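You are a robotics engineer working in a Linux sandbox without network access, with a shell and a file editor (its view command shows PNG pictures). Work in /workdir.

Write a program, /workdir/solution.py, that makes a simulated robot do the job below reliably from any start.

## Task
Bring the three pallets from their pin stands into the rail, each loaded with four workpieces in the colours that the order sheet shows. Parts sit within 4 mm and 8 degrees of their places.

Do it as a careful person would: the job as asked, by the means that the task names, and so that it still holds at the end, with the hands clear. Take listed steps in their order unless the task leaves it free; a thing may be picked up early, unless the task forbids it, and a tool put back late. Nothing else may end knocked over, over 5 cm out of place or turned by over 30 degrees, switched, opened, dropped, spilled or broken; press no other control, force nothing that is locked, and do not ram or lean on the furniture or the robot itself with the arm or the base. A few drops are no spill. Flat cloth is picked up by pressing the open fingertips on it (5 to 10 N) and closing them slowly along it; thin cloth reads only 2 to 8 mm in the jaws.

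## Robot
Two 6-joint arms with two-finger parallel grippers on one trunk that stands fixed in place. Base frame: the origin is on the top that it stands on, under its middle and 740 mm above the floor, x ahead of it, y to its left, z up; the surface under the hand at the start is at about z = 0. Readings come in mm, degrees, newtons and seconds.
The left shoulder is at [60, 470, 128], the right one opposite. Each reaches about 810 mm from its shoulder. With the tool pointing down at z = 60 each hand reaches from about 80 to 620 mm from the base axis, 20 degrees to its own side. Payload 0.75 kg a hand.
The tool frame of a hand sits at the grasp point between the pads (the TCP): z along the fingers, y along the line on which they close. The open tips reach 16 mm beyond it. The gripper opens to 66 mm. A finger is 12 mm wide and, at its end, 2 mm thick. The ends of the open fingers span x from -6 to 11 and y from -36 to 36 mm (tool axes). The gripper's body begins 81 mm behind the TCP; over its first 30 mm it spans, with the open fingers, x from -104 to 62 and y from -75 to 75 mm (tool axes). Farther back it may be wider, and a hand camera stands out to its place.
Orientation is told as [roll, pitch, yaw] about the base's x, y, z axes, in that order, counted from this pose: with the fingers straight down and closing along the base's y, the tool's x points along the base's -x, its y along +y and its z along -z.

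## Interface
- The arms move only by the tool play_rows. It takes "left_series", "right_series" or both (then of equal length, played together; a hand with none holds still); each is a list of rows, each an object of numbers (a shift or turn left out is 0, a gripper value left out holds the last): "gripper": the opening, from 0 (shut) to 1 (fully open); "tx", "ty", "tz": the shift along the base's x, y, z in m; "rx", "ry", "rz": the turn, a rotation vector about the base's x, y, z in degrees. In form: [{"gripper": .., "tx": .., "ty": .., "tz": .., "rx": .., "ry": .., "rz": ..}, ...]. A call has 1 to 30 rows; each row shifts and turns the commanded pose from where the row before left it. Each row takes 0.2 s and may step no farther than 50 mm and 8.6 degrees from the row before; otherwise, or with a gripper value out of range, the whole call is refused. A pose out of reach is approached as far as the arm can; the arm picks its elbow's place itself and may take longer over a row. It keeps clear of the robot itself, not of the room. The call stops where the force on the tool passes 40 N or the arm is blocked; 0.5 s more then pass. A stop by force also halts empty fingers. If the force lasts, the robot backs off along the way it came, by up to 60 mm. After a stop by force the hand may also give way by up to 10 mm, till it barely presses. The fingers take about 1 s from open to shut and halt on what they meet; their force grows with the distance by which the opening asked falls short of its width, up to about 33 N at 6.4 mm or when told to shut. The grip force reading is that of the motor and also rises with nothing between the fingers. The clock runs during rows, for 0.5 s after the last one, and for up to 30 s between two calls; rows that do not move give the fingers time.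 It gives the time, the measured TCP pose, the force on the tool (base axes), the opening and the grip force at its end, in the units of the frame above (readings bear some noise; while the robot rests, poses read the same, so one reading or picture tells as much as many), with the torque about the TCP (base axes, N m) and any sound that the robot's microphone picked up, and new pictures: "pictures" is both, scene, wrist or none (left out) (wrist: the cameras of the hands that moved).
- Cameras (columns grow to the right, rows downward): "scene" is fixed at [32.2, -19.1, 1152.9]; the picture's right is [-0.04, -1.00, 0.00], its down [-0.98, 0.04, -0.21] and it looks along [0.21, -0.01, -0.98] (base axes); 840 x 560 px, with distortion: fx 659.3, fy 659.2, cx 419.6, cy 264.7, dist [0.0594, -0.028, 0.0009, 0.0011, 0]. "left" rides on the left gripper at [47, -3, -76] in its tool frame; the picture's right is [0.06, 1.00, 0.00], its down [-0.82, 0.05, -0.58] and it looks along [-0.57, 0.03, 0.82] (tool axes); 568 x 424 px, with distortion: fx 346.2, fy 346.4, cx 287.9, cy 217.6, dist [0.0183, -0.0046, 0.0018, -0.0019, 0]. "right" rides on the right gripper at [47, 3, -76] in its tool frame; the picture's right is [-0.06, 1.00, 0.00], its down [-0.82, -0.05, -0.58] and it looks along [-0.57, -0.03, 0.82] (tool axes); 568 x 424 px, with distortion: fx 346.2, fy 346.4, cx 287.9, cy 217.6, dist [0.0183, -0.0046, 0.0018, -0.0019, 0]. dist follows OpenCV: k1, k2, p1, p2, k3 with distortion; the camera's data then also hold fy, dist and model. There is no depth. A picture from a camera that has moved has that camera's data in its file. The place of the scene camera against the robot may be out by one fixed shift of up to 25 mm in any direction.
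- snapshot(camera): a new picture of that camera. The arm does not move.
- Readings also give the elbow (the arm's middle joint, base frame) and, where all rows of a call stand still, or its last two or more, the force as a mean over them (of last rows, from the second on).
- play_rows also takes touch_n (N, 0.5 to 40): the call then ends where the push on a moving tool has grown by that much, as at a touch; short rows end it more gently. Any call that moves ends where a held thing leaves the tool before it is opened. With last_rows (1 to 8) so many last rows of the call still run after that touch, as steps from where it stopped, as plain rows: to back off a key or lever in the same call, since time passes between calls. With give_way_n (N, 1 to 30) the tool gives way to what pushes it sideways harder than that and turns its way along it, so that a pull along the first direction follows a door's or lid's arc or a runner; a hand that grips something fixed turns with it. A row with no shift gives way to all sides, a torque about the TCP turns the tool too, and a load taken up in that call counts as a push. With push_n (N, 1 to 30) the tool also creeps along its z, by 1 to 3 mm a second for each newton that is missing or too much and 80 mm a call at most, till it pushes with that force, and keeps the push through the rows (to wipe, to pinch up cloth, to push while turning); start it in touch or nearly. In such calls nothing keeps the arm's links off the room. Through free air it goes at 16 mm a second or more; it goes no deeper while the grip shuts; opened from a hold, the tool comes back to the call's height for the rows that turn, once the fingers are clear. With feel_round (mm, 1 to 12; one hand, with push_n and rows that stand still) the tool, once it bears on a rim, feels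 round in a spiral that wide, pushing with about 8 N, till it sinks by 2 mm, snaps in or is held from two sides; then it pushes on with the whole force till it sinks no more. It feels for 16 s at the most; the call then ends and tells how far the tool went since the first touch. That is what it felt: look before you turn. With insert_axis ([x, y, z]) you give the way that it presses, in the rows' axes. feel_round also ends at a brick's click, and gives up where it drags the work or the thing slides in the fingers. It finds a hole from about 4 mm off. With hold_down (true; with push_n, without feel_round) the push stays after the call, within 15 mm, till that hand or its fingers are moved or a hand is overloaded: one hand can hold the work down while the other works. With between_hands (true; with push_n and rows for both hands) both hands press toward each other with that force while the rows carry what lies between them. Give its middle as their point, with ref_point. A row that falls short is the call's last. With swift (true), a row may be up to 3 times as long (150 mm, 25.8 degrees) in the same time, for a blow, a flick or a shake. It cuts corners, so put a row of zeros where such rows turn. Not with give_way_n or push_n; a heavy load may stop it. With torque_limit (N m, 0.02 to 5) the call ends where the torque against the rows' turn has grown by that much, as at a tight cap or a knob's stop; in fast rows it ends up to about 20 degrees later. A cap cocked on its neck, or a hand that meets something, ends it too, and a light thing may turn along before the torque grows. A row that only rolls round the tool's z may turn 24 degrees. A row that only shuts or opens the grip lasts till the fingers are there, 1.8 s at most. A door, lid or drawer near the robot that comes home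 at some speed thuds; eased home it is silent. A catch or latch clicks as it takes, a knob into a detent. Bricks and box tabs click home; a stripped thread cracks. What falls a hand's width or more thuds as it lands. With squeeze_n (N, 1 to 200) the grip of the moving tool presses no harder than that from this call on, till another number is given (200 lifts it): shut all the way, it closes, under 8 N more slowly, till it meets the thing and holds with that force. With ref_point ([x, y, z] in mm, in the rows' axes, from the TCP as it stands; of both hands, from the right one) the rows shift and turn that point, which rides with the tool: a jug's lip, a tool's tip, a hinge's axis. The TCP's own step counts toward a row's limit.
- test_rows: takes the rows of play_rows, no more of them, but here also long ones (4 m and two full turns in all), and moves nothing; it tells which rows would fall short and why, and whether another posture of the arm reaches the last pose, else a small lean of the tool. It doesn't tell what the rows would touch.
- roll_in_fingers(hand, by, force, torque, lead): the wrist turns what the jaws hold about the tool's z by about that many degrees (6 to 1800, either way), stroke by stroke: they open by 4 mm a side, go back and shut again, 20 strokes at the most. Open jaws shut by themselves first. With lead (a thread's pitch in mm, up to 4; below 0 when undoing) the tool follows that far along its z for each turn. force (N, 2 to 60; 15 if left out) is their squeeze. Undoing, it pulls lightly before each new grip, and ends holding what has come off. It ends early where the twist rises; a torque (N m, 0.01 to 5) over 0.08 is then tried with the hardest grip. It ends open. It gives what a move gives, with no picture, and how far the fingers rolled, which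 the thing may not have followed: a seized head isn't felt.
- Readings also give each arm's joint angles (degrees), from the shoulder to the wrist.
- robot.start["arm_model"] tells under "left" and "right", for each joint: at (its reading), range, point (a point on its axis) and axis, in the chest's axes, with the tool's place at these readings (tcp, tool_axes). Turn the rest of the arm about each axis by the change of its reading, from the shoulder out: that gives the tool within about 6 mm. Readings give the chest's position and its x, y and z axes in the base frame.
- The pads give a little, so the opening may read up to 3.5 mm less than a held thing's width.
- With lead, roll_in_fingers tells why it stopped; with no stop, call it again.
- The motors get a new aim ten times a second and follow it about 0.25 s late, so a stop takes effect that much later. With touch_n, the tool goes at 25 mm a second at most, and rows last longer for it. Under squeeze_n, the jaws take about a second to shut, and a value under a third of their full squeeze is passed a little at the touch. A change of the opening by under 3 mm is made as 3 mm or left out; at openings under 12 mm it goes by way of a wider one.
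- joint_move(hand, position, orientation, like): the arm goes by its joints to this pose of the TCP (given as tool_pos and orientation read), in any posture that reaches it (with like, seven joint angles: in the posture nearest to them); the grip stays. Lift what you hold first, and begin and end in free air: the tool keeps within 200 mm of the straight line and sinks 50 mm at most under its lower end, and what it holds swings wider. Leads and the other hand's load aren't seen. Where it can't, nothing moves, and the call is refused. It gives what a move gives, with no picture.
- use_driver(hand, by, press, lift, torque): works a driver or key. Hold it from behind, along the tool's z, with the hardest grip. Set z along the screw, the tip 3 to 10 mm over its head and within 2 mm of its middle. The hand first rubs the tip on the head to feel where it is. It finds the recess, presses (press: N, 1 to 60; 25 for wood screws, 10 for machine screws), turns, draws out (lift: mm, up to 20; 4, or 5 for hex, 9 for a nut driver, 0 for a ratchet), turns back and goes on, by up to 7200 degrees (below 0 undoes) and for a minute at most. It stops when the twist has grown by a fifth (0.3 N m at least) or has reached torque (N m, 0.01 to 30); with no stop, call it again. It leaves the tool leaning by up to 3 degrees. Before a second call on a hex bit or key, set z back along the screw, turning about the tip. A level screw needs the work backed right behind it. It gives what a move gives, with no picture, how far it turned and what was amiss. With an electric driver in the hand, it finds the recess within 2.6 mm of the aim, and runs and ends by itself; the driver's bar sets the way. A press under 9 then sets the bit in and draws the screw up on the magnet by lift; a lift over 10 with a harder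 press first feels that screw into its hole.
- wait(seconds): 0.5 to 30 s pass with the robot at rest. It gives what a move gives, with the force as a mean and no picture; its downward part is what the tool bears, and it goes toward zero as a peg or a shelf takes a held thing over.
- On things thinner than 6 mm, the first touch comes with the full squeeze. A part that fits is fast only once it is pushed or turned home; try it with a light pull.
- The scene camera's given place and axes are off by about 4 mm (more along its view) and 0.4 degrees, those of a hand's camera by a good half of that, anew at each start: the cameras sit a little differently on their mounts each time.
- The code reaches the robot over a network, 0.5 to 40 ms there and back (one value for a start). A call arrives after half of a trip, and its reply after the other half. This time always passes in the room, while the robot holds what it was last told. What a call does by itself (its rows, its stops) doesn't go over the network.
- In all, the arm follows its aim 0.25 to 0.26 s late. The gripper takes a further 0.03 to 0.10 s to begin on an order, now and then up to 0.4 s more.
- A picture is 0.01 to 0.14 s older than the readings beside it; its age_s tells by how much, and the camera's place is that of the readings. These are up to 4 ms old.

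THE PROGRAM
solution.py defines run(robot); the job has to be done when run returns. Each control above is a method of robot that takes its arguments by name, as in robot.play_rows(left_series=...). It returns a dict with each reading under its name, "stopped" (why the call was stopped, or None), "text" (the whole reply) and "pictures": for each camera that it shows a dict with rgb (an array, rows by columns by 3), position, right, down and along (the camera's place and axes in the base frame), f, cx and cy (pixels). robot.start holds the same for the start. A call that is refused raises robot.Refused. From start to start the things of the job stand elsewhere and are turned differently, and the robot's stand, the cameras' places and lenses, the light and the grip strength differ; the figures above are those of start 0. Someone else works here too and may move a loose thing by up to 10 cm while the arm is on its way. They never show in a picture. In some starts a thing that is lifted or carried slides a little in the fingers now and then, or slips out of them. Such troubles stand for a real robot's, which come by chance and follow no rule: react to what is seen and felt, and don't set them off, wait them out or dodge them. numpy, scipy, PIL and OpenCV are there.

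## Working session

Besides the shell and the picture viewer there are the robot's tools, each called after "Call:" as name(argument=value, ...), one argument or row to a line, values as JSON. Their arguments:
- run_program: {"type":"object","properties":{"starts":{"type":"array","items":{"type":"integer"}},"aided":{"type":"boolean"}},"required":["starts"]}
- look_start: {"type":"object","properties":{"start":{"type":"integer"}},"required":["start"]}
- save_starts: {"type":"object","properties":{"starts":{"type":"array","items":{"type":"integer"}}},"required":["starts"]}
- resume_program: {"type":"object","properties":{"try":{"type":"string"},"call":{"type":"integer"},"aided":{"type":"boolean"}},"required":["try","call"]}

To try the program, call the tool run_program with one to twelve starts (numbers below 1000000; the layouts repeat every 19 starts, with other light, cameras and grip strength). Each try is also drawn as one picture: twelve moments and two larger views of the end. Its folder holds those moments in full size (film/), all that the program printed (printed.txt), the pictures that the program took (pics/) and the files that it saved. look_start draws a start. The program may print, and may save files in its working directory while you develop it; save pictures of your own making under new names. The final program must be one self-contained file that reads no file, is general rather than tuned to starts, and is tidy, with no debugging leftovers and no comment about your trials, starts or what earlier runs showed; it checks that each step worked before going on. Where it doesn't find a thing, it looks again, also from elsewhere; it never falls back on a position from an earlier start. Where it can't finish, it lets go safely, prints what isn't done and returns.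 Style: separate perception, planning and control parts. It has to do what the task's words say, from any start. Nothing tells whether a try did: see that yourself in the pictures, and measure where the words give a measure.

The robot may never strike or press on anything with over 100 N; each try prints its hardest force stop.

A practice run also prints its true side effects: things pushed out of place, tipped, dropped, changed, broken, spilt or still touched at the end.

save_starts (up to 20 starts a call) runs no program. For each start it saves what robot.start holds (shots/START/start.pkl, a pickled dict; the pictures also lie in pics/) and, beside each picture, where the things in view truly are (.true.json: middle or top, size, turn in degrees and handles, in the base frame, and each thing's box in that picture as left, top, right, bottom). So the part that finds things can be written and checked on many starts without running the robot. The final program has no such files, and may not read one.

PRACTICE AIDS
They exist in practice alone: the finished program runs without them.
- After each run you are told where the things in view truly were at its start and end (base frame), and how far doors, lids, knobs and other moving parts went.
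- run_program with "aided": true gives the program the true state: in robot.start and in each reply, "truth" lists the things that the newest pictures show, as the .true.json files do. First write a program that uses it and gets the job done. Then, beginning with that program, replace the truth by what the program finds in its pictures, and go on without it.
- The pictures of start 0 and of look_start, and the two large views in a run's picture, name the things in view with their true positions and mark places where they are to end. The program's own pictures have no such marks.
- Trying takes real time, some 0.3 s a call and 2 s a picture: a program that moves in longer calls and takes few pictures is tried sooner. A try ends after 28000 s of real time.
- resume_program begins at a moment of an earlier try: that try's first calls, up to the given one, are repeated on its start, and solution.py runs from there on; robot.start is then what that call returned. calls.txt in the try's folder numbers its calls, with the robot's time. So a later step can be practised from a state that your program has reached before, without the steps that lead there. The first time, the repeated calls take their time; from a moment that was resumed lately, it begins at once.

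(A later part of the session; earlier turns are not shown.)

View /workdir/tmp/a.png

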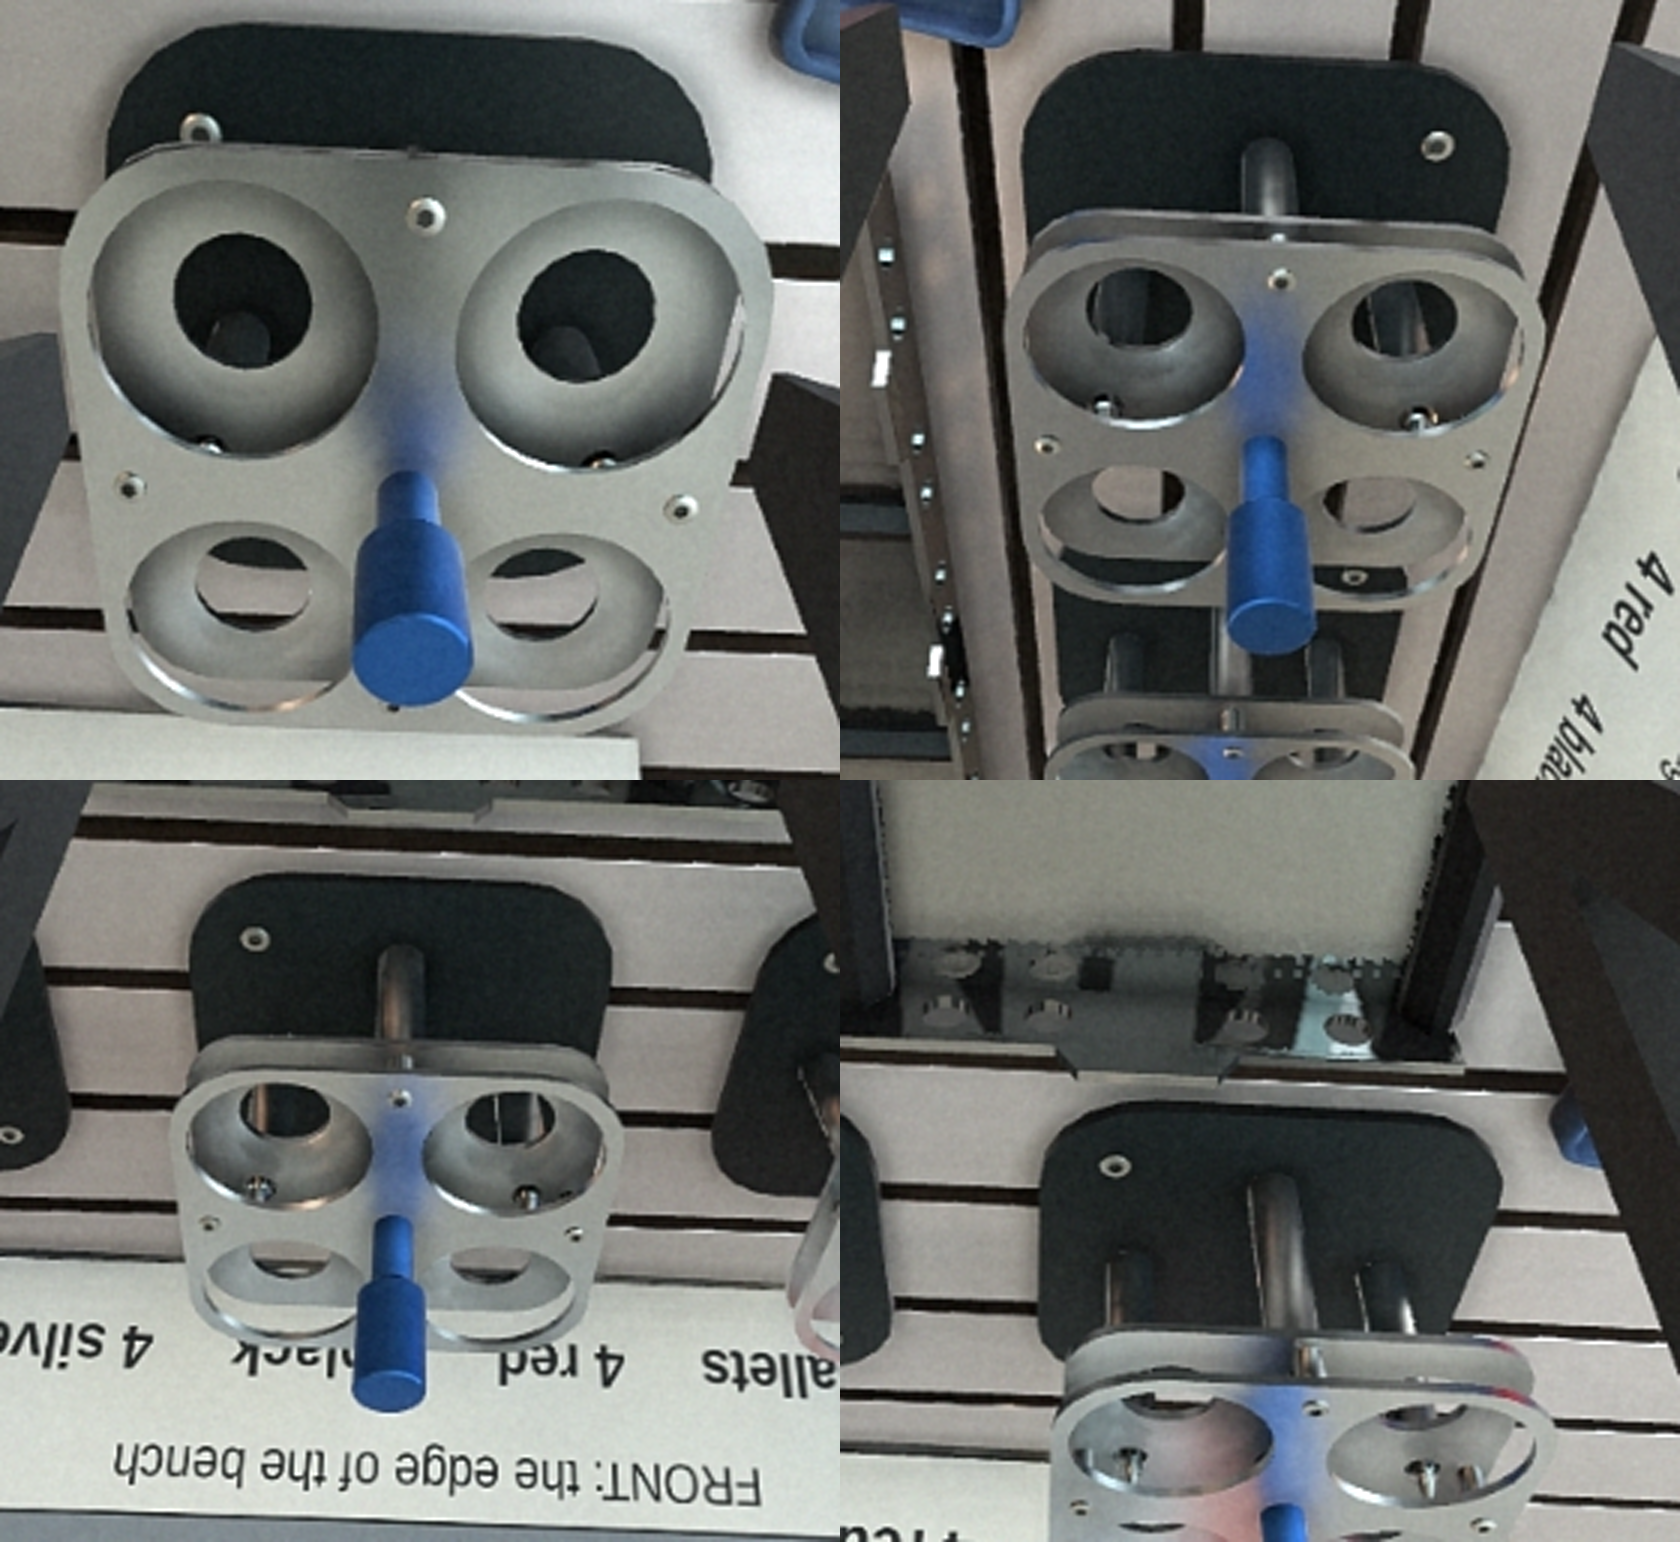

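View /workdir/tmp/b.png

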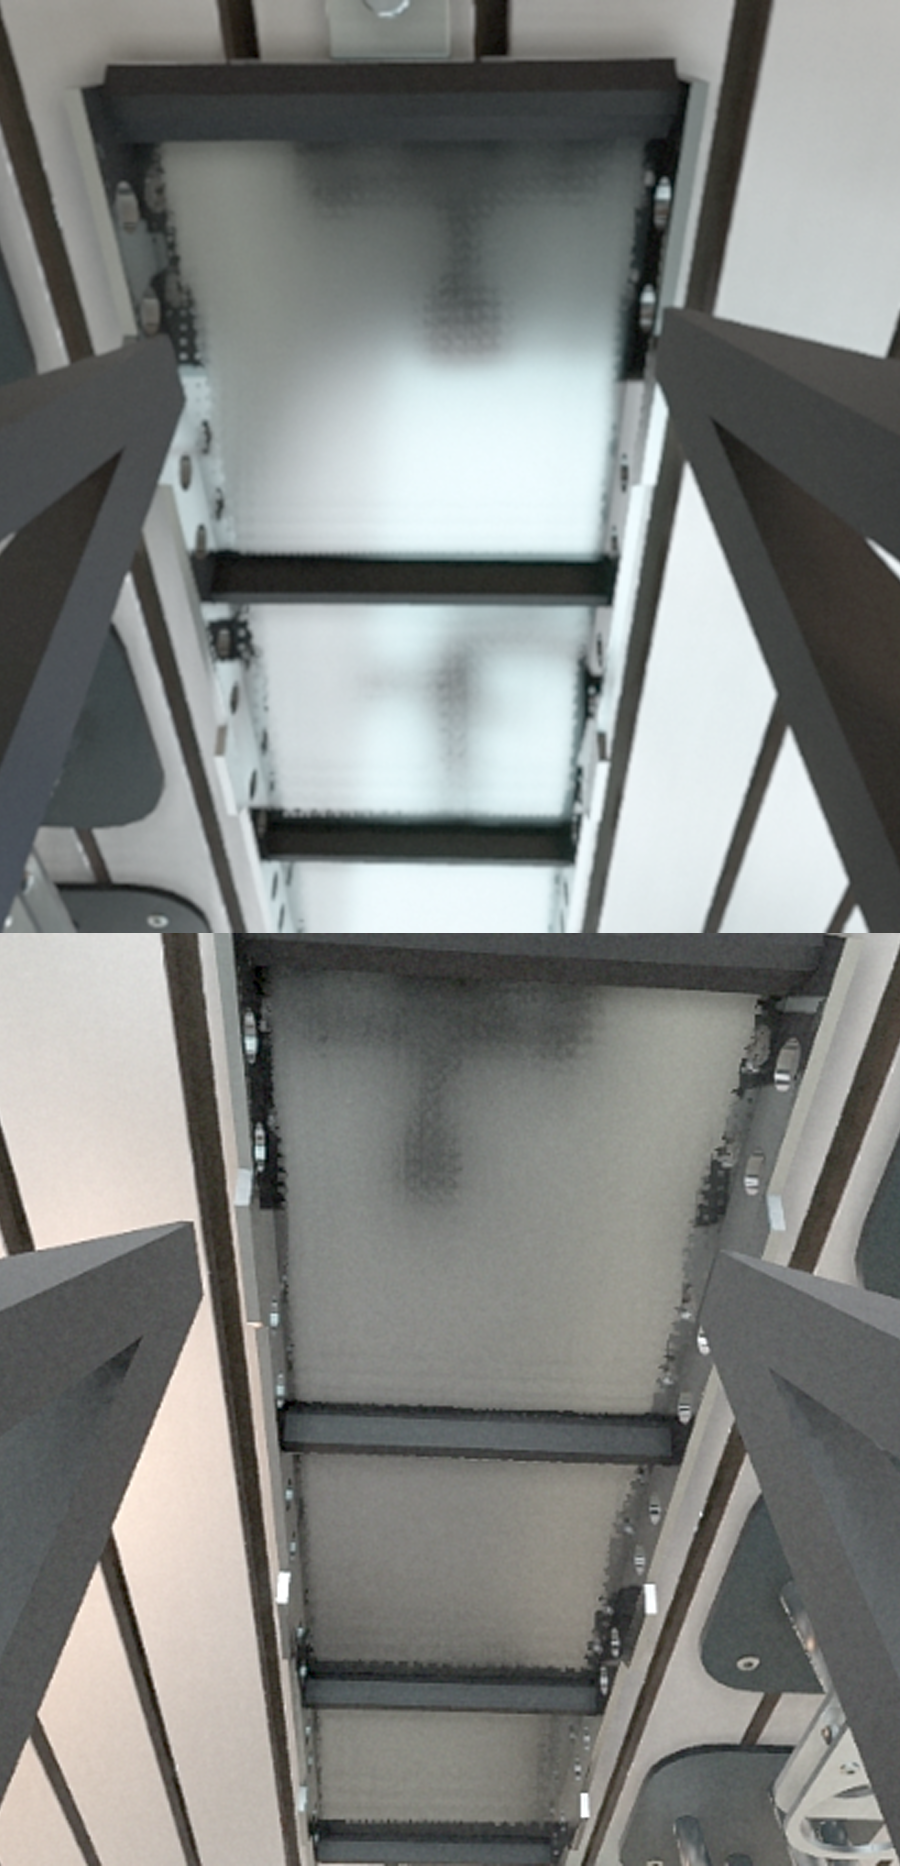

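```bash
cd /workdir && cat > dev/lib0.py <<'EOF'
import numpy as np, cv2, pickle
from scipy.spatial.transform import Rotation as Rot
from scipy.optimize import least_squares
from scipy import ndimage as ndi
class Cam:
    def __init__(s,p):
        s.rgb=p['rgb']; s.p=np.array(p['position'],float)
        M=np.array([p['right'],p['down'],p['along']],float).T
        u,_,vt=np.linalg.svd(M); s.R=u@vt
        s.K=np.array([[p['f'],0,p['cx']],[0,p.get('fy',p['f']),p['cy']],[0,0,1.]]); s.d=np.array(p.get('dist',np.zeros(5)),float)
    def moved(s,v):
        import copy; c=copy.copy(s); c.p=s.p+v[:3]; c.R=Rot.from_rotvec(v[3:6],degrees=True).as_matrix()@s.R; return c
    def proj(s,P):
        q=(np.asarray(P,float)-s.p)@s.R; x=q[...,0]/q[...,2]; y=q[...,1]/q[...,2]
        k1,k2,p1,p2,k3=s.d; r=np.minimum(x*x+y*y,2); g=1+k1*r+k2*r*r
        return np.stack([s.K[0,0]*(x*g+2*p1*x*y+p2*(r+2*x*x))+s.K[0,2],s.K[1,1]*(y*g+p1*(r+2*y*y)+2*p2*x*y)+s.K[1,2]],-1)
    def rays(s,uv):
        n=cv2.undistortPoints(np.asarray(uv,float).reshape(-1,1,2),s.K,s.d).reshape(-1,2)
        return np.c_[n,np.ones(len(n))]@s.R.T
    def plane(s,uv,z):
        r=s.rays(uv); return s.p+r*((z-s.p[2])/r[:,2])[:,None]
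    def top(s,x0,x1,y0,y1,z,res):
        X,Y=np.meshgrid(np.arange(x1,x0,-res),np.arange(y1,y0,-res),indexing='ij')
        uv=s.proj(np.stack([X,Y,X*0+z],-1)).astype(np.float32)
        return cv2.remap(s.rgb,uv[...,0],uv[...,1],cv2.INTER_CUBIC)
EOF
cat > dev/t1.py <<'EOF'
import sys; sys.path.insert(0,'dev')
from lib0 import *
import json
# scene camera error from red workpieces + handles (truth), and groove positions
for i in range(19):
    s=pickle.load(open(f'shots/{i}/start.pkl','rb')); c=Cam(s['pictures']['scene'])
    T=json.load(open(f'shots/{i}/pics/000_scene.true.json'))['things']
    im=c.rgb.astype(float); red=(im[...,0]>1.9*im[...,1])&(im[...,0]>100)
    n,lab,st,ce=cv2.connectedComponentsWithStats(red.astype(np.uint8))
    E=[]
    for t in T:
        if 'red' in t['name']:
            uv=c.proj(t['centre']); k=np.argmin(np.linalg.norm(ce[1:]-uv,axis=1))+1
            E.append(c.plane(ce[k],19)[0,:2]-t['centre'][:2])
    x0=[t['centre'] for t in T if 'pallet' in t['name'] and t['centre'][2]>60][0]
    top=c.top(-60,200,-200,200,0,0.5).astype(float).mean(2)
    prof=np.median(top,1); xs=np.arange(200,-60,-0.5)
    from scipy.signal import find_peaks
    pk,_=find_peaks(-prof,prominence=40)
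    print(i,np.round(E,0).tolist(),x0,xs[pk])
EOF
python3 dev/t1.py
```

```text
0 [[12.0, 19.0], [12.0, 16.0], [11.0, 0.0], [12.0, 1.0]] [410.0, 235.0, 82.0] [147.5  97.   45.5  -5.  -55. ]
1 [[11.0, 8.0], [12.0, 7.0], [14.0, -5.0], [14.0, -4.0]] [360.0, 235.0, 82.0] [150.5  99.5  49.   -2.  -52. ]
2 [[1.0, 11.0], [2.0, 10.0], [-2.0, 10.0]] [410.0, 185.0, 82.0] [189.  139.   88.5  38.  -13. ]
3 [[-10.0, -2.0], [-10.0, -2.0], [-11.0, -17.0], [-11.0, -16.0]] [410.0, 185.0, 82.0] [175.5 128.5 125.   74.5  27.  -23.5]
4 [[20.0, 8.0], [21.0, 7.0], [20.0, -11.0], [20.0, -9.0]] [410.0, 185.0, 82.0] [154.5 103.5  52.5   1.5 -49.5]
5 [[5.0, -10.0], [5.0, -10.0], [3.0, -23.0], [3.0, -21.0]] [410.0, 235.0, 82.0] [192.  141.5  91.   40.5 -10.5]
6 [[15.0, 11.0], [15.0, 10.0], [12.0, 0.0], [12.0, 1.0]] [410.0, 185.0, 82.0] [151.  100.5  50.   -0.5 -51.5]
7 [[-0.0, 20.0], [-0.0, 18.0], [-0.0, 2.0], [8.0, -2.0]] [410.0, 135.0, 82.0] [186.5 136.5  86.   35.5 -14.  -15.5]
8 [[-3.0, 2.0], [-3.0, 2.0], [-4.0, -2.0], [-4.0, -1.0]] [310.0, 235.0, 82.0] [ 85.5  36.  -14.5]
9 [[-2.0, 6.0], [-2.0, 5.0], [-9.0, -11.0], [-8.0, -9.0]] [410.0, 185.0, 82.0] [180.5 129.5  78.5  27.5 -23. ]
10 [[14.0, -6.0], [14.0, -7.0], [9.0, -15.0], [8.0, -15.0]] [410.0, 185.0, 82.0] [148.5  98.5  48.   -2.5 -52.5]
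11 [[-19.0, 5.0], [-17.0, 6.0], [-15.0, 1.0], [-15.0, 1.0]] [410.0, 185.0, 82.0] [172.5 122.5  72.5  22.5 -27.  -28.5 -45.5]
12 [[3.0, 20.0], [5.0, 18.0], [-2.0, 0.0], [-2.0, 2.0]] [410.0, 185.0, 82.0] [187.5 136.5  86.   35.5 -15. ]
13 [[14.0, 15.0], [13.0, 14.0], [-6.0, -3.0], [12.0, 0.0]] [410.0, 185.0, 82.0] [149.  101.5  51.    0.  -50.5 -54. ]
14 [[11.0, 0.0], [10.0, -1.0], [8.0, -10.0], [8.0, -8.0]] [410.0, 235.0, 82.0] [147.   96.5  45.5  -5.  -55.5]
15 [[-0.0, -0.0], [-1.0, -1.0], [-0.0, -15.0], [-1.0, -14.0]] [410.0, 185.0, 82.0] [187.  136.5  86.   36.5 -16. ]
16 [[3.0, 0.0], [4.0, -2.0], [3.0, -10.0], [2.0, -9.0]] [410.0, 235.0, 82.0] [189.5 139.   88.5  38.  -10. ]
17 [[-18.0, -3.0], [-18.0, -4.0], [-14.0, -16.0], [-13.0, -15.0]] [410.0, -135.0, 82.0] [171.  121.5  69.   21.  -30. ]
18 [[-3.0, -1.0], [-4.0, -1.0], [-6.0, -9.0], [-5.0, -9.0]] [410.0, 185.0, 82.0] [184.  133.5  83.5  33.  -18.5]
```

```bash
cd /workdir && cat > dev/groove.py <<'EOF'
from lib0 import *
PITCH=50.; X0=35.; W=6.
def groove_points(c):
    """pixel pairs on the two edges of dark stripes that run about along y"""
    g=cv2.GaussianBlur(c.rgb.astype(np.float32).mean(2),(0,0),0.7)
    h=c.p[2]; res=0.5
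    xs=np.arange(c.p[0]-1.6*h,c.p[0]+1.6*h,res); ys=np.arange(c.p[1]-1.6*h,c.p[1]+1.6*h,h/40)
    X,Y=np.meshgrid(xs,ys); P=np.stack([X,Y,X*0],-1)
    uv=c.proj(P).astype(np.float32); depth=(P-c.p)@c.R[:,2]
    ok=(depth>20)&(uv[...,0]>1)&(uv[...,0]<g.shape[1]-2)&(uv[...,1]>1)&(uv[...,1]<g.shape[0]-2)&(np.hypot(X-c.p[0],Y-c.p[1])<1.7*h)
    T=cv2.remap(g,uv[...,0],uv[...,1],cv2.INTER_LINEAR); T[~ok]=0
    k=int(7/res); m=int(3/res)
    A=ndi.minimum_filter1d(T,2*m+1,axis=1); S=ndi.uniform_filter1d(T,7,axis=1)
    side=np.minimum(np.roll(A,k+m//2,1),np.roll(A,-k-m//2,1))
    cand=(S<0.55*side)&(side>45)&ok&(S==ndi.minimum_filter1d(S,2*k+1,axis=1))
    out=[]
    for r,q in zip(*np.nonzero(cand)):
        if q<k+2 or q>=T.shape[1]-k-2: continue
        e=[]
        for sg in(-1,1):
            pr=T[r,q::sg][:k+2]; lev=0.5*(S[r,q]+T[r,q+sg*k]); j=np.argmax(pr>lev)
            if j==0: break
            e.append(xs[q]+sg*res*(j-(pr[j]-lev)/(pr[j]-pr[j-1])))
        if len(e)==2 and 3<e[1]-e[0]<10: out.append([[e[0],ys[r],0],[e[1],ys[r],0]])
    return c.proj(np.array(out).reshape(-1,2,3))
def fit(c,span=8,verbose=False):
    E=groove_points(c)
    if len(E)<10: return None
    rays=c.rays(E.reshape(-1,2)).reshape(-1,2,3); mid=rays.mean(1)
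    sub=mid[np.random.default_rng(0).permutation(len(mid))[:150]]
    a=np.arange(-span,span+.1,1.); G=np.stack(np.meshgrid(a,a,a),-1).reshape(-1,3)
    Rm=Rot.from_rotvec(G,degrees=True).as_matrix()
    t=-(Rm[:,0]@sub.T)/(Rm[:,2]@sub.T)
    best=(-1e9,)
    for dz in np.arange(-15,15.1,3):
        Z=np.exp(2j*np.pi/PITCH*(c.p[0]-X0+(c.p[2]+dz)*t)).mean(1)
        dx=-np.angle(Z)*PITCH/2/np.pi
        sc=np.abs(Z)-0.0002*(dx**2+dz**2)-0.0003*(G**2).sum(1)
        k=sc.argmax()
        if sc[k]>best[0]: best=(sc[k],np.r_[dx[k],0,dz,G[k]])
    def res(v,w=False):
        r=rays@Rot.from_rotvec(v[3:],degrees=True).as_matrix().T
        x=c.p[0]+v[0]-(c.p[2]+v[2])*r[...,0]/r[...,2]
        if w: return x[:,1]-x[:,0]
        e=(x.mean(1)-X0+PITCH/2)%PITCH-PITCH/2
        return e*np.abs(r[:,0,2])/np.linalg.norm(r[:,0],axis=1)**2*346/(c.p[2])
    v=best[1]
    for s in(3,1,0.4):
        o=least_squares(lambda v:np.r_[res(v),v[:3]/30,v[3:]/20],v,loss='cauchy',f_scale=s); v=o.x
    e=res(v); inl=np.abs(e)<1
    cov=np.linalg.inv(o.jac.T@o.jac)*0.5**2
    return v,inl.sum(),len(e),e[inl].std(),np.median(res(v,True)[inl]),np.sqrt(np.diag(cov)),E,inl
EOF
cat > dev/t2.py <<'EOF'
import sys,time; sys.path.insert(0,'dev')
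from groove import *
np.set_printoptions(precision=2,suppress=True,linewidth=200)
log=pickle.load(open('runs/003_start0/log.pkl','rb'))
out={}
for i,(n,k,o) in enumerate(log):
    for h,p in (o.get('pictures') or {}).items():
        if h=='scene': continue
        c=Cam(p); t=time.time(); r=fit(c)
        if r is None: print(i,h,'none'); continue
        v=r[0]; out[i,h]=v
        tcp=np.array(o[h+'_tool_pos']); c2=c.moved(v); d=c2.p+c2.R@c.R.T@(tcp-c.p)-tcp
        print(i,h,tcp,o[h+'_orientation'][2],'v',v,'dTCP',d,r[1],r[2],'%.2f w%.1f'%(r[3],r[4]),r[5][[0,2,3,4,5]],'%.1fs'%(time.time()-t))
pickle.dump(out,open('tmp/v3.pkl','wb'))
EOF
python3 dev/t2.py
```

```text
0 right [ 411.5 -559.8  204. ] -0.3 v [-4.8  -0.    7.71 -2.72  1.76  1.98] dTCP [-7.01 -2.07  6.52] 119 121 0.14 w6.6 [0.49 0.71 0.2  0.11 0.14] 0.4s
0 left [306.6 419.9 287.3] 0.0 v [-6.49 -0.   -1.17 -0.   -1.34 -0.62] dTCP [-4.68 -0.49 -0.11] 286 292 0.11 w7.1 [0.33 0.67 0.07 0.08 0.04] 0.4s
3 left [230.6 430.5 201.6] -0.1 v [-6.18  0.   -0.6  -0.01 -1.3  -0.65] dTCP [-4.43 -0.55  0.46] 285 287 0.12 w7.0 [0.14 0.45 0.05 0.05 0.05] 0.4s
4 left [310.8 356.3 120. ] 0.0 v [-5.81 -0.   -0.88 -0.32 -1.21 -0.66] dTCP [-4.18 -0.95  0.08] 177 184 0.17 w7.0 [0.17 1.07 0.13 0.17 0.13] 0.4s
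5 left [314.3 353.8  68.6] 0.0 v [-5.84 -0.   -0.72 -0.17 -1.13 -0.52] dTCP [-4.33 -0.64  0.2 ] 140 144 0.15 w6.9 [0.19 1.19 0.13 0.2  0.16] 0.3s
27 left [347.7 238.2 197.4] -0.1 v [-6.48  0.   -0.33 -0.61 -0.99 -0.63] dTCP [-5.15 -1.31  0.43] 155 171 0.15 w7.1 [0.4  0.59 0.12 0.1  0.07] 0.4s
28 left [405.2 236.2 156.8] 0.1 v [-6.72 -0.   -0.77 -0.56 -1.1  -0.69] dTCP [-5.22 -1.3   0.09] 92 105 0.14 w7.1 [0.53 0.72 0.25 0.13 0.11] 0.3s
29 left [371.1 235.5 139.5] -0.1 v [-6.31  0.   -0.08 -0.54 -0.93 -0.62] dTCP [-5.04 -1.22  0.63] 74 99 0.18 w7.0 [0.47 0.84 0.18 0.16 0.1 ] 0.2s
30 left [370.  235.8 139. ] -0.1 v [-28.84  -0.   -32.19  -0.42  -9.63  -0.62] dTCP [-16.6   -1.09 -23.55] 49 52 0.16 w7.2 [0.45 1.76 0.36 0.3  0.19] 0.1s
31 left [369.8 235.9 139.1] -0.1 v [-5.68  0.    2.29 -0.74 -0.58 -0.67] dTCP [-4.87 -1.53  2.72] 49 60 0.27 w7.0 [0.6  1.27 0.2  0.23 0.1 ] 0.1s
32 left [394.6 270.5 145.1] -60.0 v [-9.26 -0.   -1.17 -0.36 -1.17 -0.56] dTCP [-8.08 -0.71 -0.44] 61 74 0.15 w7.2 [0.81 0.75 0.29 0.22 0.15] 0.2s
33 left [399.2 349.  146.6] -89.8 v [-10.18  -0.    -0.26   0.1   -1.3   -0.49] dTCP [-8.85  0.14 -0.34] 122 134 0.22 w7.2 [0.39 0.27 0.11 0.09 0.04] 0.3s
34 left [198.1 199.4 178.9] -0.3 v [-7.45 -0.    0.36 -1.16 -0.52 -0.65] dTCP [-6.74 -2.07  0.72] 142 152 0.12 w7.1 [0.29 0.5  0.07 0.08 0.05] 0.3s
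35 left [217.4 194.8 103.3] -0.1 v [-7.74  0.    0.13 -1.04 -0.58 -0.62] dTCP [-6.96 -1.88  0.57] 51 55 0.10 w7.2 [0.51 0.83 0.22 0.15 0.26] 0.1s
36 left [247.  195.5  63.3] 0.0 v [-28.13   0.    26.93  -1.39  -4.15  -1.3 ] dTCP [-22.75  -2.91  30.44] 22 26 0.21 w9.7 [3.59 5.52 1.37 0.59 1.99] 0.1s
37 left [247.3 230.8 106.5] -89.8 v [39.85  0.   -1.19 -1.07 -0.65 -0.64] dTCP [40.18 -1.44 -0.3 ] 115 137 0.17 w7.1 [0.53 0.16 0.06 0.13 0.03] 0.3s
38 left [248.8 116.3 106.9] -45.2 v [-9.95 -0.   -0.84 -1.15 -0.59 -0.62] dTCP [-9.51 -1.9   0.14] 60 69 0.13 w7.2 [0.35 0.54 0.2  0.11 0.15] 0.1s
39 left [248.8  80.3 155.5] -0.1 v [-11.94   0.   -59.42  -0.9   -9.3   -0.55] dTCP [ -0.22  -1.63 -50.98] 43 102 0.15 w6.6 [0.51 2.21 0.27 0.29 0.28] 0.2s
40 left [386.8  77.4 153.7] 0.2 v [-16.98  -0.   -35.95  -5.91   2.97  -3.6 ] dTCP [-21.03 -10.72 -38.13] 17 49 0.38 w5.5 [1.01 1.68 0.57 0.39 0.4 ] 0.1s
42 right [ 296.4 -303.1  201.4] 0.3 v [-3.56  0.    5.07 -3.19 -0.82  2.03] dTCP [-2.33 -2.38  6.05] 302 303 0.11 w6.9 [0.16 0.36 0.04 0.04 0.04] 0.4s
43 right [ 360.6 -211.8  118.7] 0.2 v [-4.71  0.    4.61 -3.04 -0.97  2.57] dTCP [-3.24 -1.73  5.7 ] 144 146 0.17 w6.6 [0.24 1.36 0.16 0.18 0.18] 0.3s
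44 right [ 363.4 -209.    69.5] 0.3 v [-4.94 -0.    3.78 -2.96 -0.96  2.93] dTCP [-3.51 -1.26  4.81] 93 100 0.16 w6.5 [0.31 0.82 0.26 0.15 0.36] 0.2s
46 right [378.8 -88.6 147.6] 0.3 v [-5.65  0.    3.32 -2.92 -1.57  1.7 ] dTCP [-3.47 -2.26  4.98] 101 114 0.10 w6.7 [0.26 1.05 0.16 0.15 0.17] 0.3s
47 right [219.8 -44.8 141.6] 0.3 v [-4.39  0.    2.61 -2.21 -2.34  2.1 ] dTCP [-1.21 -0.95  4.89] 98 103 0.17 w6.9 [0.28 0.85 0.13 0.1  0.12] 0.2s
48 right [247.8 -45.   73.6] 45.1 v [-4.16 -0.    4.7  -2.1  -1.93  2.65] dTCP [-3.11 -0.95  4.85] 60 68 0.21 w6.9 [0.33 0.4  0.22 0.1  0.15] 0.2s
49 right [247.  -81.2  93.3] 90.0 v [-2.51 -0.    6.66 -2.21 -1.93  2.71] dTCP [-2.07 -2.75  5.06] 86 97 0.10 w7.1 [0.53 0.18 0.07 0.14 0.03] 0.2s
50 right [249.9  46.5  97.1] 45.3 v [-6.03 -0.    3.88 -2.12 -2.33  1.65] dTCP [-3.85 -1.67  4.33] 68 77 0.15 w7.0 [0.33 0.44 0.18 0.1  0.13] 0.2s
```

```bash
cd /workdir && cat > dev/t3.py <<'EOF'
import sys,time; sys.path.insert(0,'dev')
from groove import *
np.set_printoptions(precision=2,suppress=True,linewidth=200)
log=pickle.load(open('runs/003_start0/log.pkl','rb')); V=pickle.load(open('tmp/v3.pkl','rb'))
def cam(i,h): return Cam(log[i][2]['pictures'][h]).moved(V[i,h])
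# triangulate screws + handle top from zoomed picks
z29=lambda x,y:(160+(x+.5)/3-.5,20+(y+.5)/3-.5)
z33=lambda x,y:(160+(x-840+.5)/3-.5,130+(y+.5)/3-.5)
c=cam(29,'left'); d=cam(33,'left')
for z in (64,66,68,70,72):
    print(z,c.plane([z29(425,217),z29(129,487),z29(681,510)],z)[:,:2].tolist(),'\n  ',d.plane([z33(1281,281),z33(1047,446),z33(1477,460)],z)[:,:2].round(1).tolist())
print(c.plane([z29(412,658),z29(352,655),z29(473,660)],110), d.plane([z33(1271,621)],110))
ims=[]
for i,h,y in[(29,'left',235),(28,'left',235),(32,'left',235),(33,'left',235),(46,'right',-85),(27,'left',235)]:
    im=cam(i,h).top(345,475,y-65,y+65,68,0.25)[...,::-1].copy()
    for k in range(-60,61,10):
        cv2.line(im,(260+k*4,0),(260+k*4,8),(0,255,255)); cv2.line(im,(0,260+k*4),(8,260+k*4),(0,255,255))
    ims.append(im)
cv2.imwrite('tmp/a.png',np.vstack([np.hstack(ims[:3]),np.hstack(ims[3:])]))
EOF
python3 dev/t3.py
```

```text
64 [[361.74328946671193, 239.77744405411138], [407.9614606948141, 193.3692710575239], [408.2684532919212, 286.57341612206466]] 
   [[405.6, 280.9], [359.5, 234.8], [451.7, 235.8]]
66 [[361.1867149577483, 239.67103341760497], [406.79601721868727, 193.874232433573], [407.09896555656564, 285.85052468540306]] 
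   [[405.4, 282.3], [359.9, 236.8], [450.9, 237.8]]
68 [[360.63014044878463, 239.56462278109856], [405.63057374256044, 194.37919380962214], [405.92947782121, 285.1276332487414]] 
   [[405.2, 283.8], [360.3, 238.8], [450.1, 239.8]]
70 [[360.073565939821, 239.45821214459212], [404.4651302664337, 194.88415518567126], [404.7599900858544, 284.4047418120798]] 
   [[405.0, 285.2], [360.7, 240.9], [449.3, 241.8]]
72 [[359.5169914308573, 239.3518015080857], [403.29968679030685, 195.38911656172039], [403.59050235049875, 283.68185037541815]] 
   [[404.8, 286.7], [361.0, 242.9], [448.5, 243.9]]
[[405.3  239.45 110.  ]
 [405.14 231.58 110.  ]
 [405.29 247.48 110.  ]] [[405.35 241.11 110.  ]]
```

View /workdir/tmp/a.png

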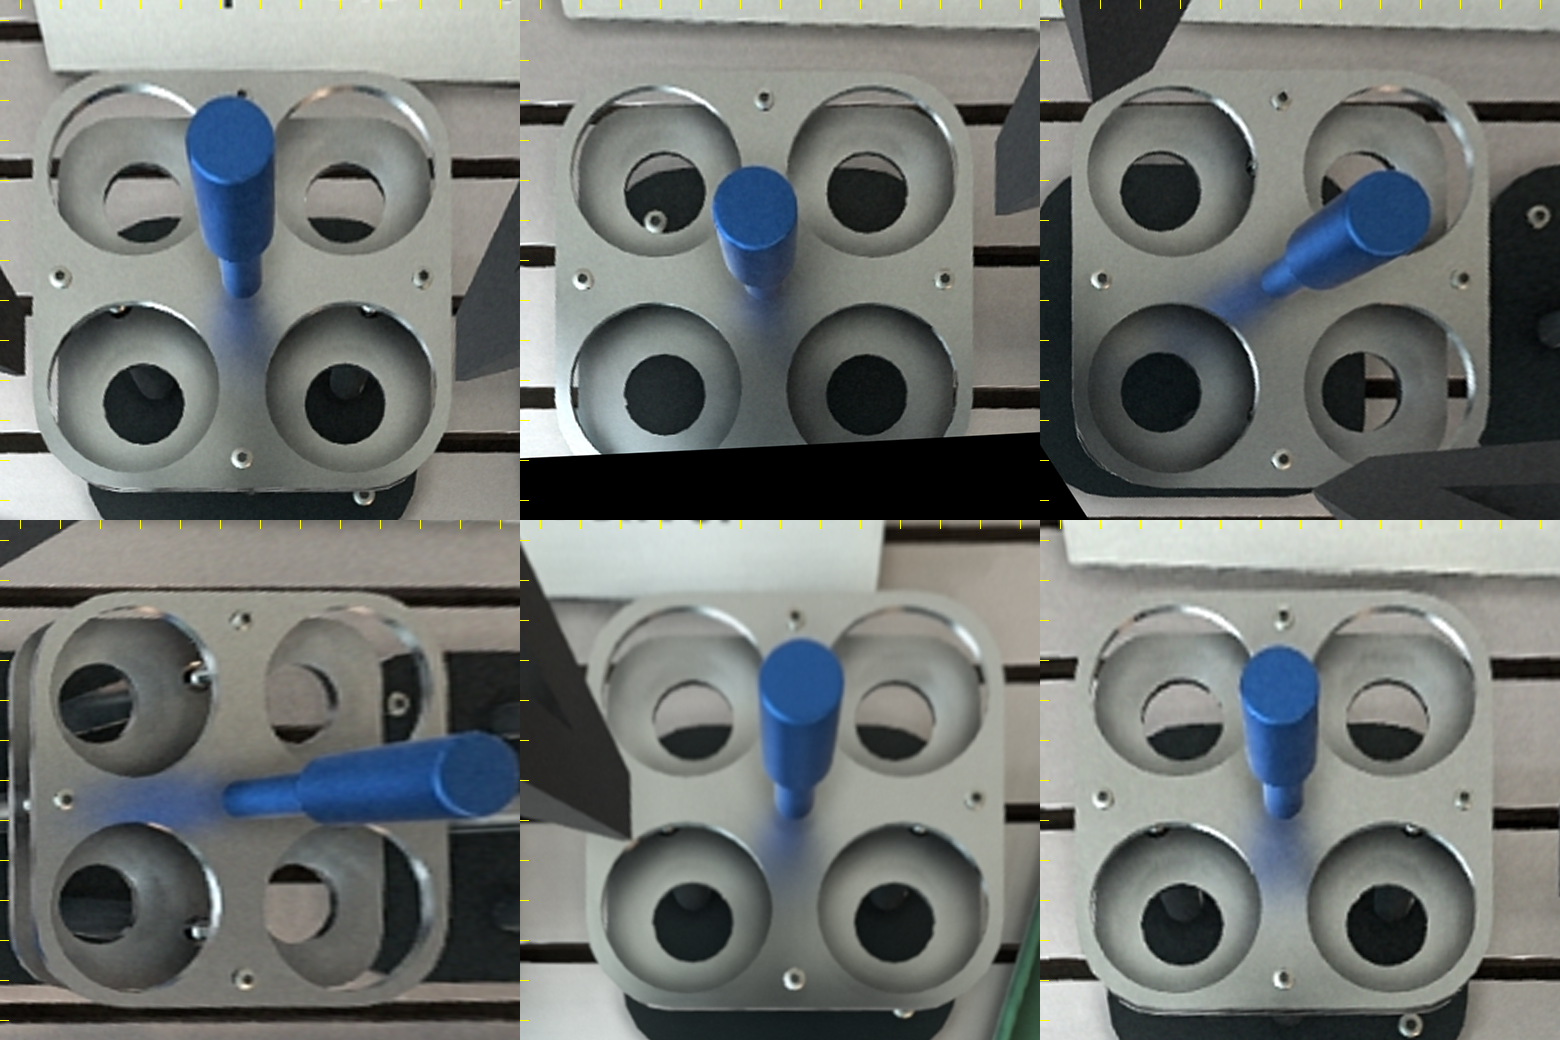

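```bash
cd /workdir && sed -i 's/X0=35.; W=6./X0=40.; W=7./' dev/groove.py && python3 dev/t2.py >/dev/null; cat > dev/t4.py <<'EOF'
import sys,time; sys.path.insert(0,'dev')
from groove import *
np.set_printoptions(precision=2,suppress=True,linewidth=200)
log=pickle.load(open('runs/003_start0/log.pkl','rb')); V=pickle.load(open('tmp/v3.pkl','rb'))
def cam(i,h): return Cam(log[i][2]['pictures'][h]).moved(V[i,h])
views=[(29,'left',235,4.5),(28,'left',235,4),(32,'left',235,4.5),(33,'left',235,5),(46,'right',-85,1),(27,'left',235,4.5)]
names=['half_pitch','r1','zt','r2','zb','half','rh','zh','thick']
g0=np.array([27,21.2,68,11,56,52,8,110,2.])
a=np.linspace(0,2*np.pi,48,endpoint=False); U=np.c_[np.cos(a),np.sin(a),a*0]
def model(g,y,c):
    P=[];N=[];K=[]
    for sx in(-1,1):
        for sy in(-1,1):
            ce=np.array([410+sx*g[0],y+sy*g[0],0])
            near=((c.p-ce)@U.T)>0
            P+=[ce+[0,0,g[2]]+g[1]*U[near]];N+=[U[near]];K+=[0]*near.sum()
            P+=[ce+[0,0,g[4]]+g[3]*U[near]];N+=[U[near]];K+=[1]*near.sum()
            P+=[ce+[0,0,g[4]-g[8]]+g[3]*U[~near]];N+=[U[~near]];K+=[2]*(~near).sum()
    t=np.linspace(-28,28,15)
    for n in([1,0,0],[-1,0,0],[0,1,0],[0,-1,0]):
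        n=np.array(n,float)
        if (c.p-[410,y,0])@n<45:
            P+=[np.array([410,y,g[2]])+g[5]*n+np.outer(t,np.cross([0,0,1],n))];N+=[np.tile(n,(15,1))];K+=[3]*15
    far=((c.p-[410,y,0])@U.T)<0
    P+=[np.array([410,y,g[7]])+g[6]*U[far]];N+=[U[far]];K+=[4]*far.sum()
    return np.vstack(P),np.vstack(N),np.array(K)
def measure(c,P,N,L):
    uv=c.proj(P); t=c.proj(P+0.5*np.cross([0,0,1],N))-uv; t/=np.linalg.norm(t,axis=1)[:,None]; n=np.c_[t[:,1],-t[:,0]]
    s=np.arange(-L,L+.1,.25); Q=(uv[:,None]+s[None,:,None]*n[:,None]).astype(np.float32)
    pr=cv2.remap(cv2.GaussianBlur(c.rgb.astype(np.float32),(0,0),0.7),Q[...,0],Q[...,1],cv2.INTER_CUBIC)
    gr=np.linalg.norm(np.gradient(pr,axis=1),axis=2)*4; k=gr.argmax(1)
    ok=(k>0)&(k<len(s)-1)&(gr.max(1)>10)&(uv[:,1]>3)
    return uv+s[k,None]*n,n,ok
C=[cam(i,h) for i,h,_,_ in views]
x=np.r_[g0,np.concatenate([[0,-v[3],0,0,0,0] for v in views])]
GP=[]
for c in C:
    E=groove_points(c); xx=c.plane(E.reshape(-1,2),0)[:,0].reshape(-1,2).mean(1); k=np.round((xx-40)/50)*50+40; ok=abs(xx-k)<0.8; GP.append((E[ok],k[ok]))
for L in(6,4,3,2,2,2):
    M=[]
    for j,c in enumerate(C):
        cc=c.moved(x[9+6*j:15+6*j]); P,N,K=model(x[:9],views[j][2],c); M.append(measure(cc,P,N,L)+(K,))
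    def res(x,sep=False):
        out=[]
        for j,c in enumerate(C):
            cc=c.moved(x[9+6*j:15+6*j]); P,N,K=model(x[:9],views[j][2],c); q,n,ok,K=M[j]
            out.append(((cc.proj(P)-q)*n).sum(1)[ok])
            if not sep: out.append(2*(cc.plane(GP[j][0].reshape(-1,2),0)[:,0].reshape(-1,2).mean(1)-GP[j][1]))
        return np.concatenate(out)
    x=least_squares(res,x,loss='cauchy',f_scale=0.4).x
    print(dict(zip(names,x[:9].round(2))))
print(x[9:].reshape(-1,6))
r=res(x,True); K=np.concatenate([m[3][m[2]] for m in M])
for k in range(5): print(k,(K==k).sum(),np.median(abs(r[K==k])))
# rail top views
ims=[]
for i,h,dy in[(34,'left',-5),(35,'left',-5),(37,'left',-5),(38,'left',-5),(47,'right',-1),(49,'right',-1)]:
    c=cam(i,h)
    if i==37: c.p[0]-=50*round(V[i,h][0]/50)
    c.p[1]+=dy
    y=195 if h=='left' else -45
    im=c.top(180,330,y-85,y+85,20,0.3)[...,::-1].copy(); im=(255*(im/255.)**.6).astype(np.uint8)
    for k in range(180,331,10): cv2.line(im,(0,int((330-k)/.3)),(8,int((330-k)/.3)),(0,255,255)); cv2.putText(im,str(k),(10,int((330-k)/.3)+4),0,.35,(0,255,255))
    for k in range(-80,81,10): cv2.line(im,(int((85-k)/.3),0),(int((85-k)/.3),8),(0,255,255)); cv2.putText(im,str(k),(int((85-k)/.3)-8,20),0,.35,(0,255,255))
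    ims.append(im)
cv2.imwrite('tmp/a.png',np.vstack([np.hstack(ims[:3]),np.hstack(ims[3:])]))
EOF
python3 dev/t4.py
```

```text
{'half_pitch': np.float64(26.96), 'r1': np.float64(21.3), 'zt': np.float64(68.44), 'r2': np.float64(10.78), 'zb': np.float64(57.03), 'half': np.float64(51.98), 'rh': np.float64(7.8), 'zh': np.float64(110.49), 'thick': np.float64(0.21)}
{'half_pitch': np.float64(26.96), 'r1': np.float64(21.31), 'zt': np.float64(68.41), 'r2': np.float64(10.79), 'zb': np.float64(57.04), 'half': np.float64(51.99), 'rh': np.float64(7.8), 'zh': np.float64(110.42), 'thick': np.float64(0.22)}
{'half_pitch': np.float64(26.97), 'r1': np.float64(21.31), 'zt': np.float64(68.37), 'r2': np.float64(10.77), 'zb': np.float64(56.98), 'half': np.float64(52.03), 'rh': np.float64(7.8), 'zh': np.float64(110.4), 'thick': np.float64(0.16)}
{'half_pitch': np.float64(26.97), 'r1': np.float64(21.33), 'zt': np.float64(68.37), 'r2': np.float64(10.76), 'zb': np.float64(56.91), 'half': np.float64(52.02), 'rh': np.float64(7.77), 'zh': np.float64(110.43), 'thick': np.float64(0.0)}
{'half_pitch': np.float64(26.96), 'r1': np.float64(21.31), 'zt': np.float64(68.37), 'r2': np.float64(10.77), 'zb': np.float64(56.92), 'half': np.float64(52.04), 'rh': np.float64(7.76), 'zh': np.float64(110.47), 'thick': np.float64(0.0)}
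{'half_pitch': np.float64(26.97), 'r1': np.float64(21.31), 'zt': np.float64(68.33), 'r2': np.float64(10.76), 'zb': np.float64(56.87), 'half': np.float64(52.04), 'rh': np.float64(7.77), 'zh': np.float64(110.39), 'thick': np.float64(-0.04)}
[[-0.3  -4.42 -0.65 -0.04 -0.13 -0.01]
 [-0.05 -4.15 -0.28  0.02 -0.04  0.04]
 [-0.3  -4.66 -0.21 -0.12 -0.08 -0.06]
 [-0.29 -3.68 -0.48 -0.3  -0.1  -0.11]
 [ 0.02  3.42 -0.13  0.04 -0.01  0.08]
 [-0.04 -4.18 -0.19  0.02 -0.02  0.01]]
0 493 0.2347686613900249
1 544 0.23810587259255603
2 511 0.2550356029172695
3 196 0.23299683795735404
4 138 0.20635587631535685
```

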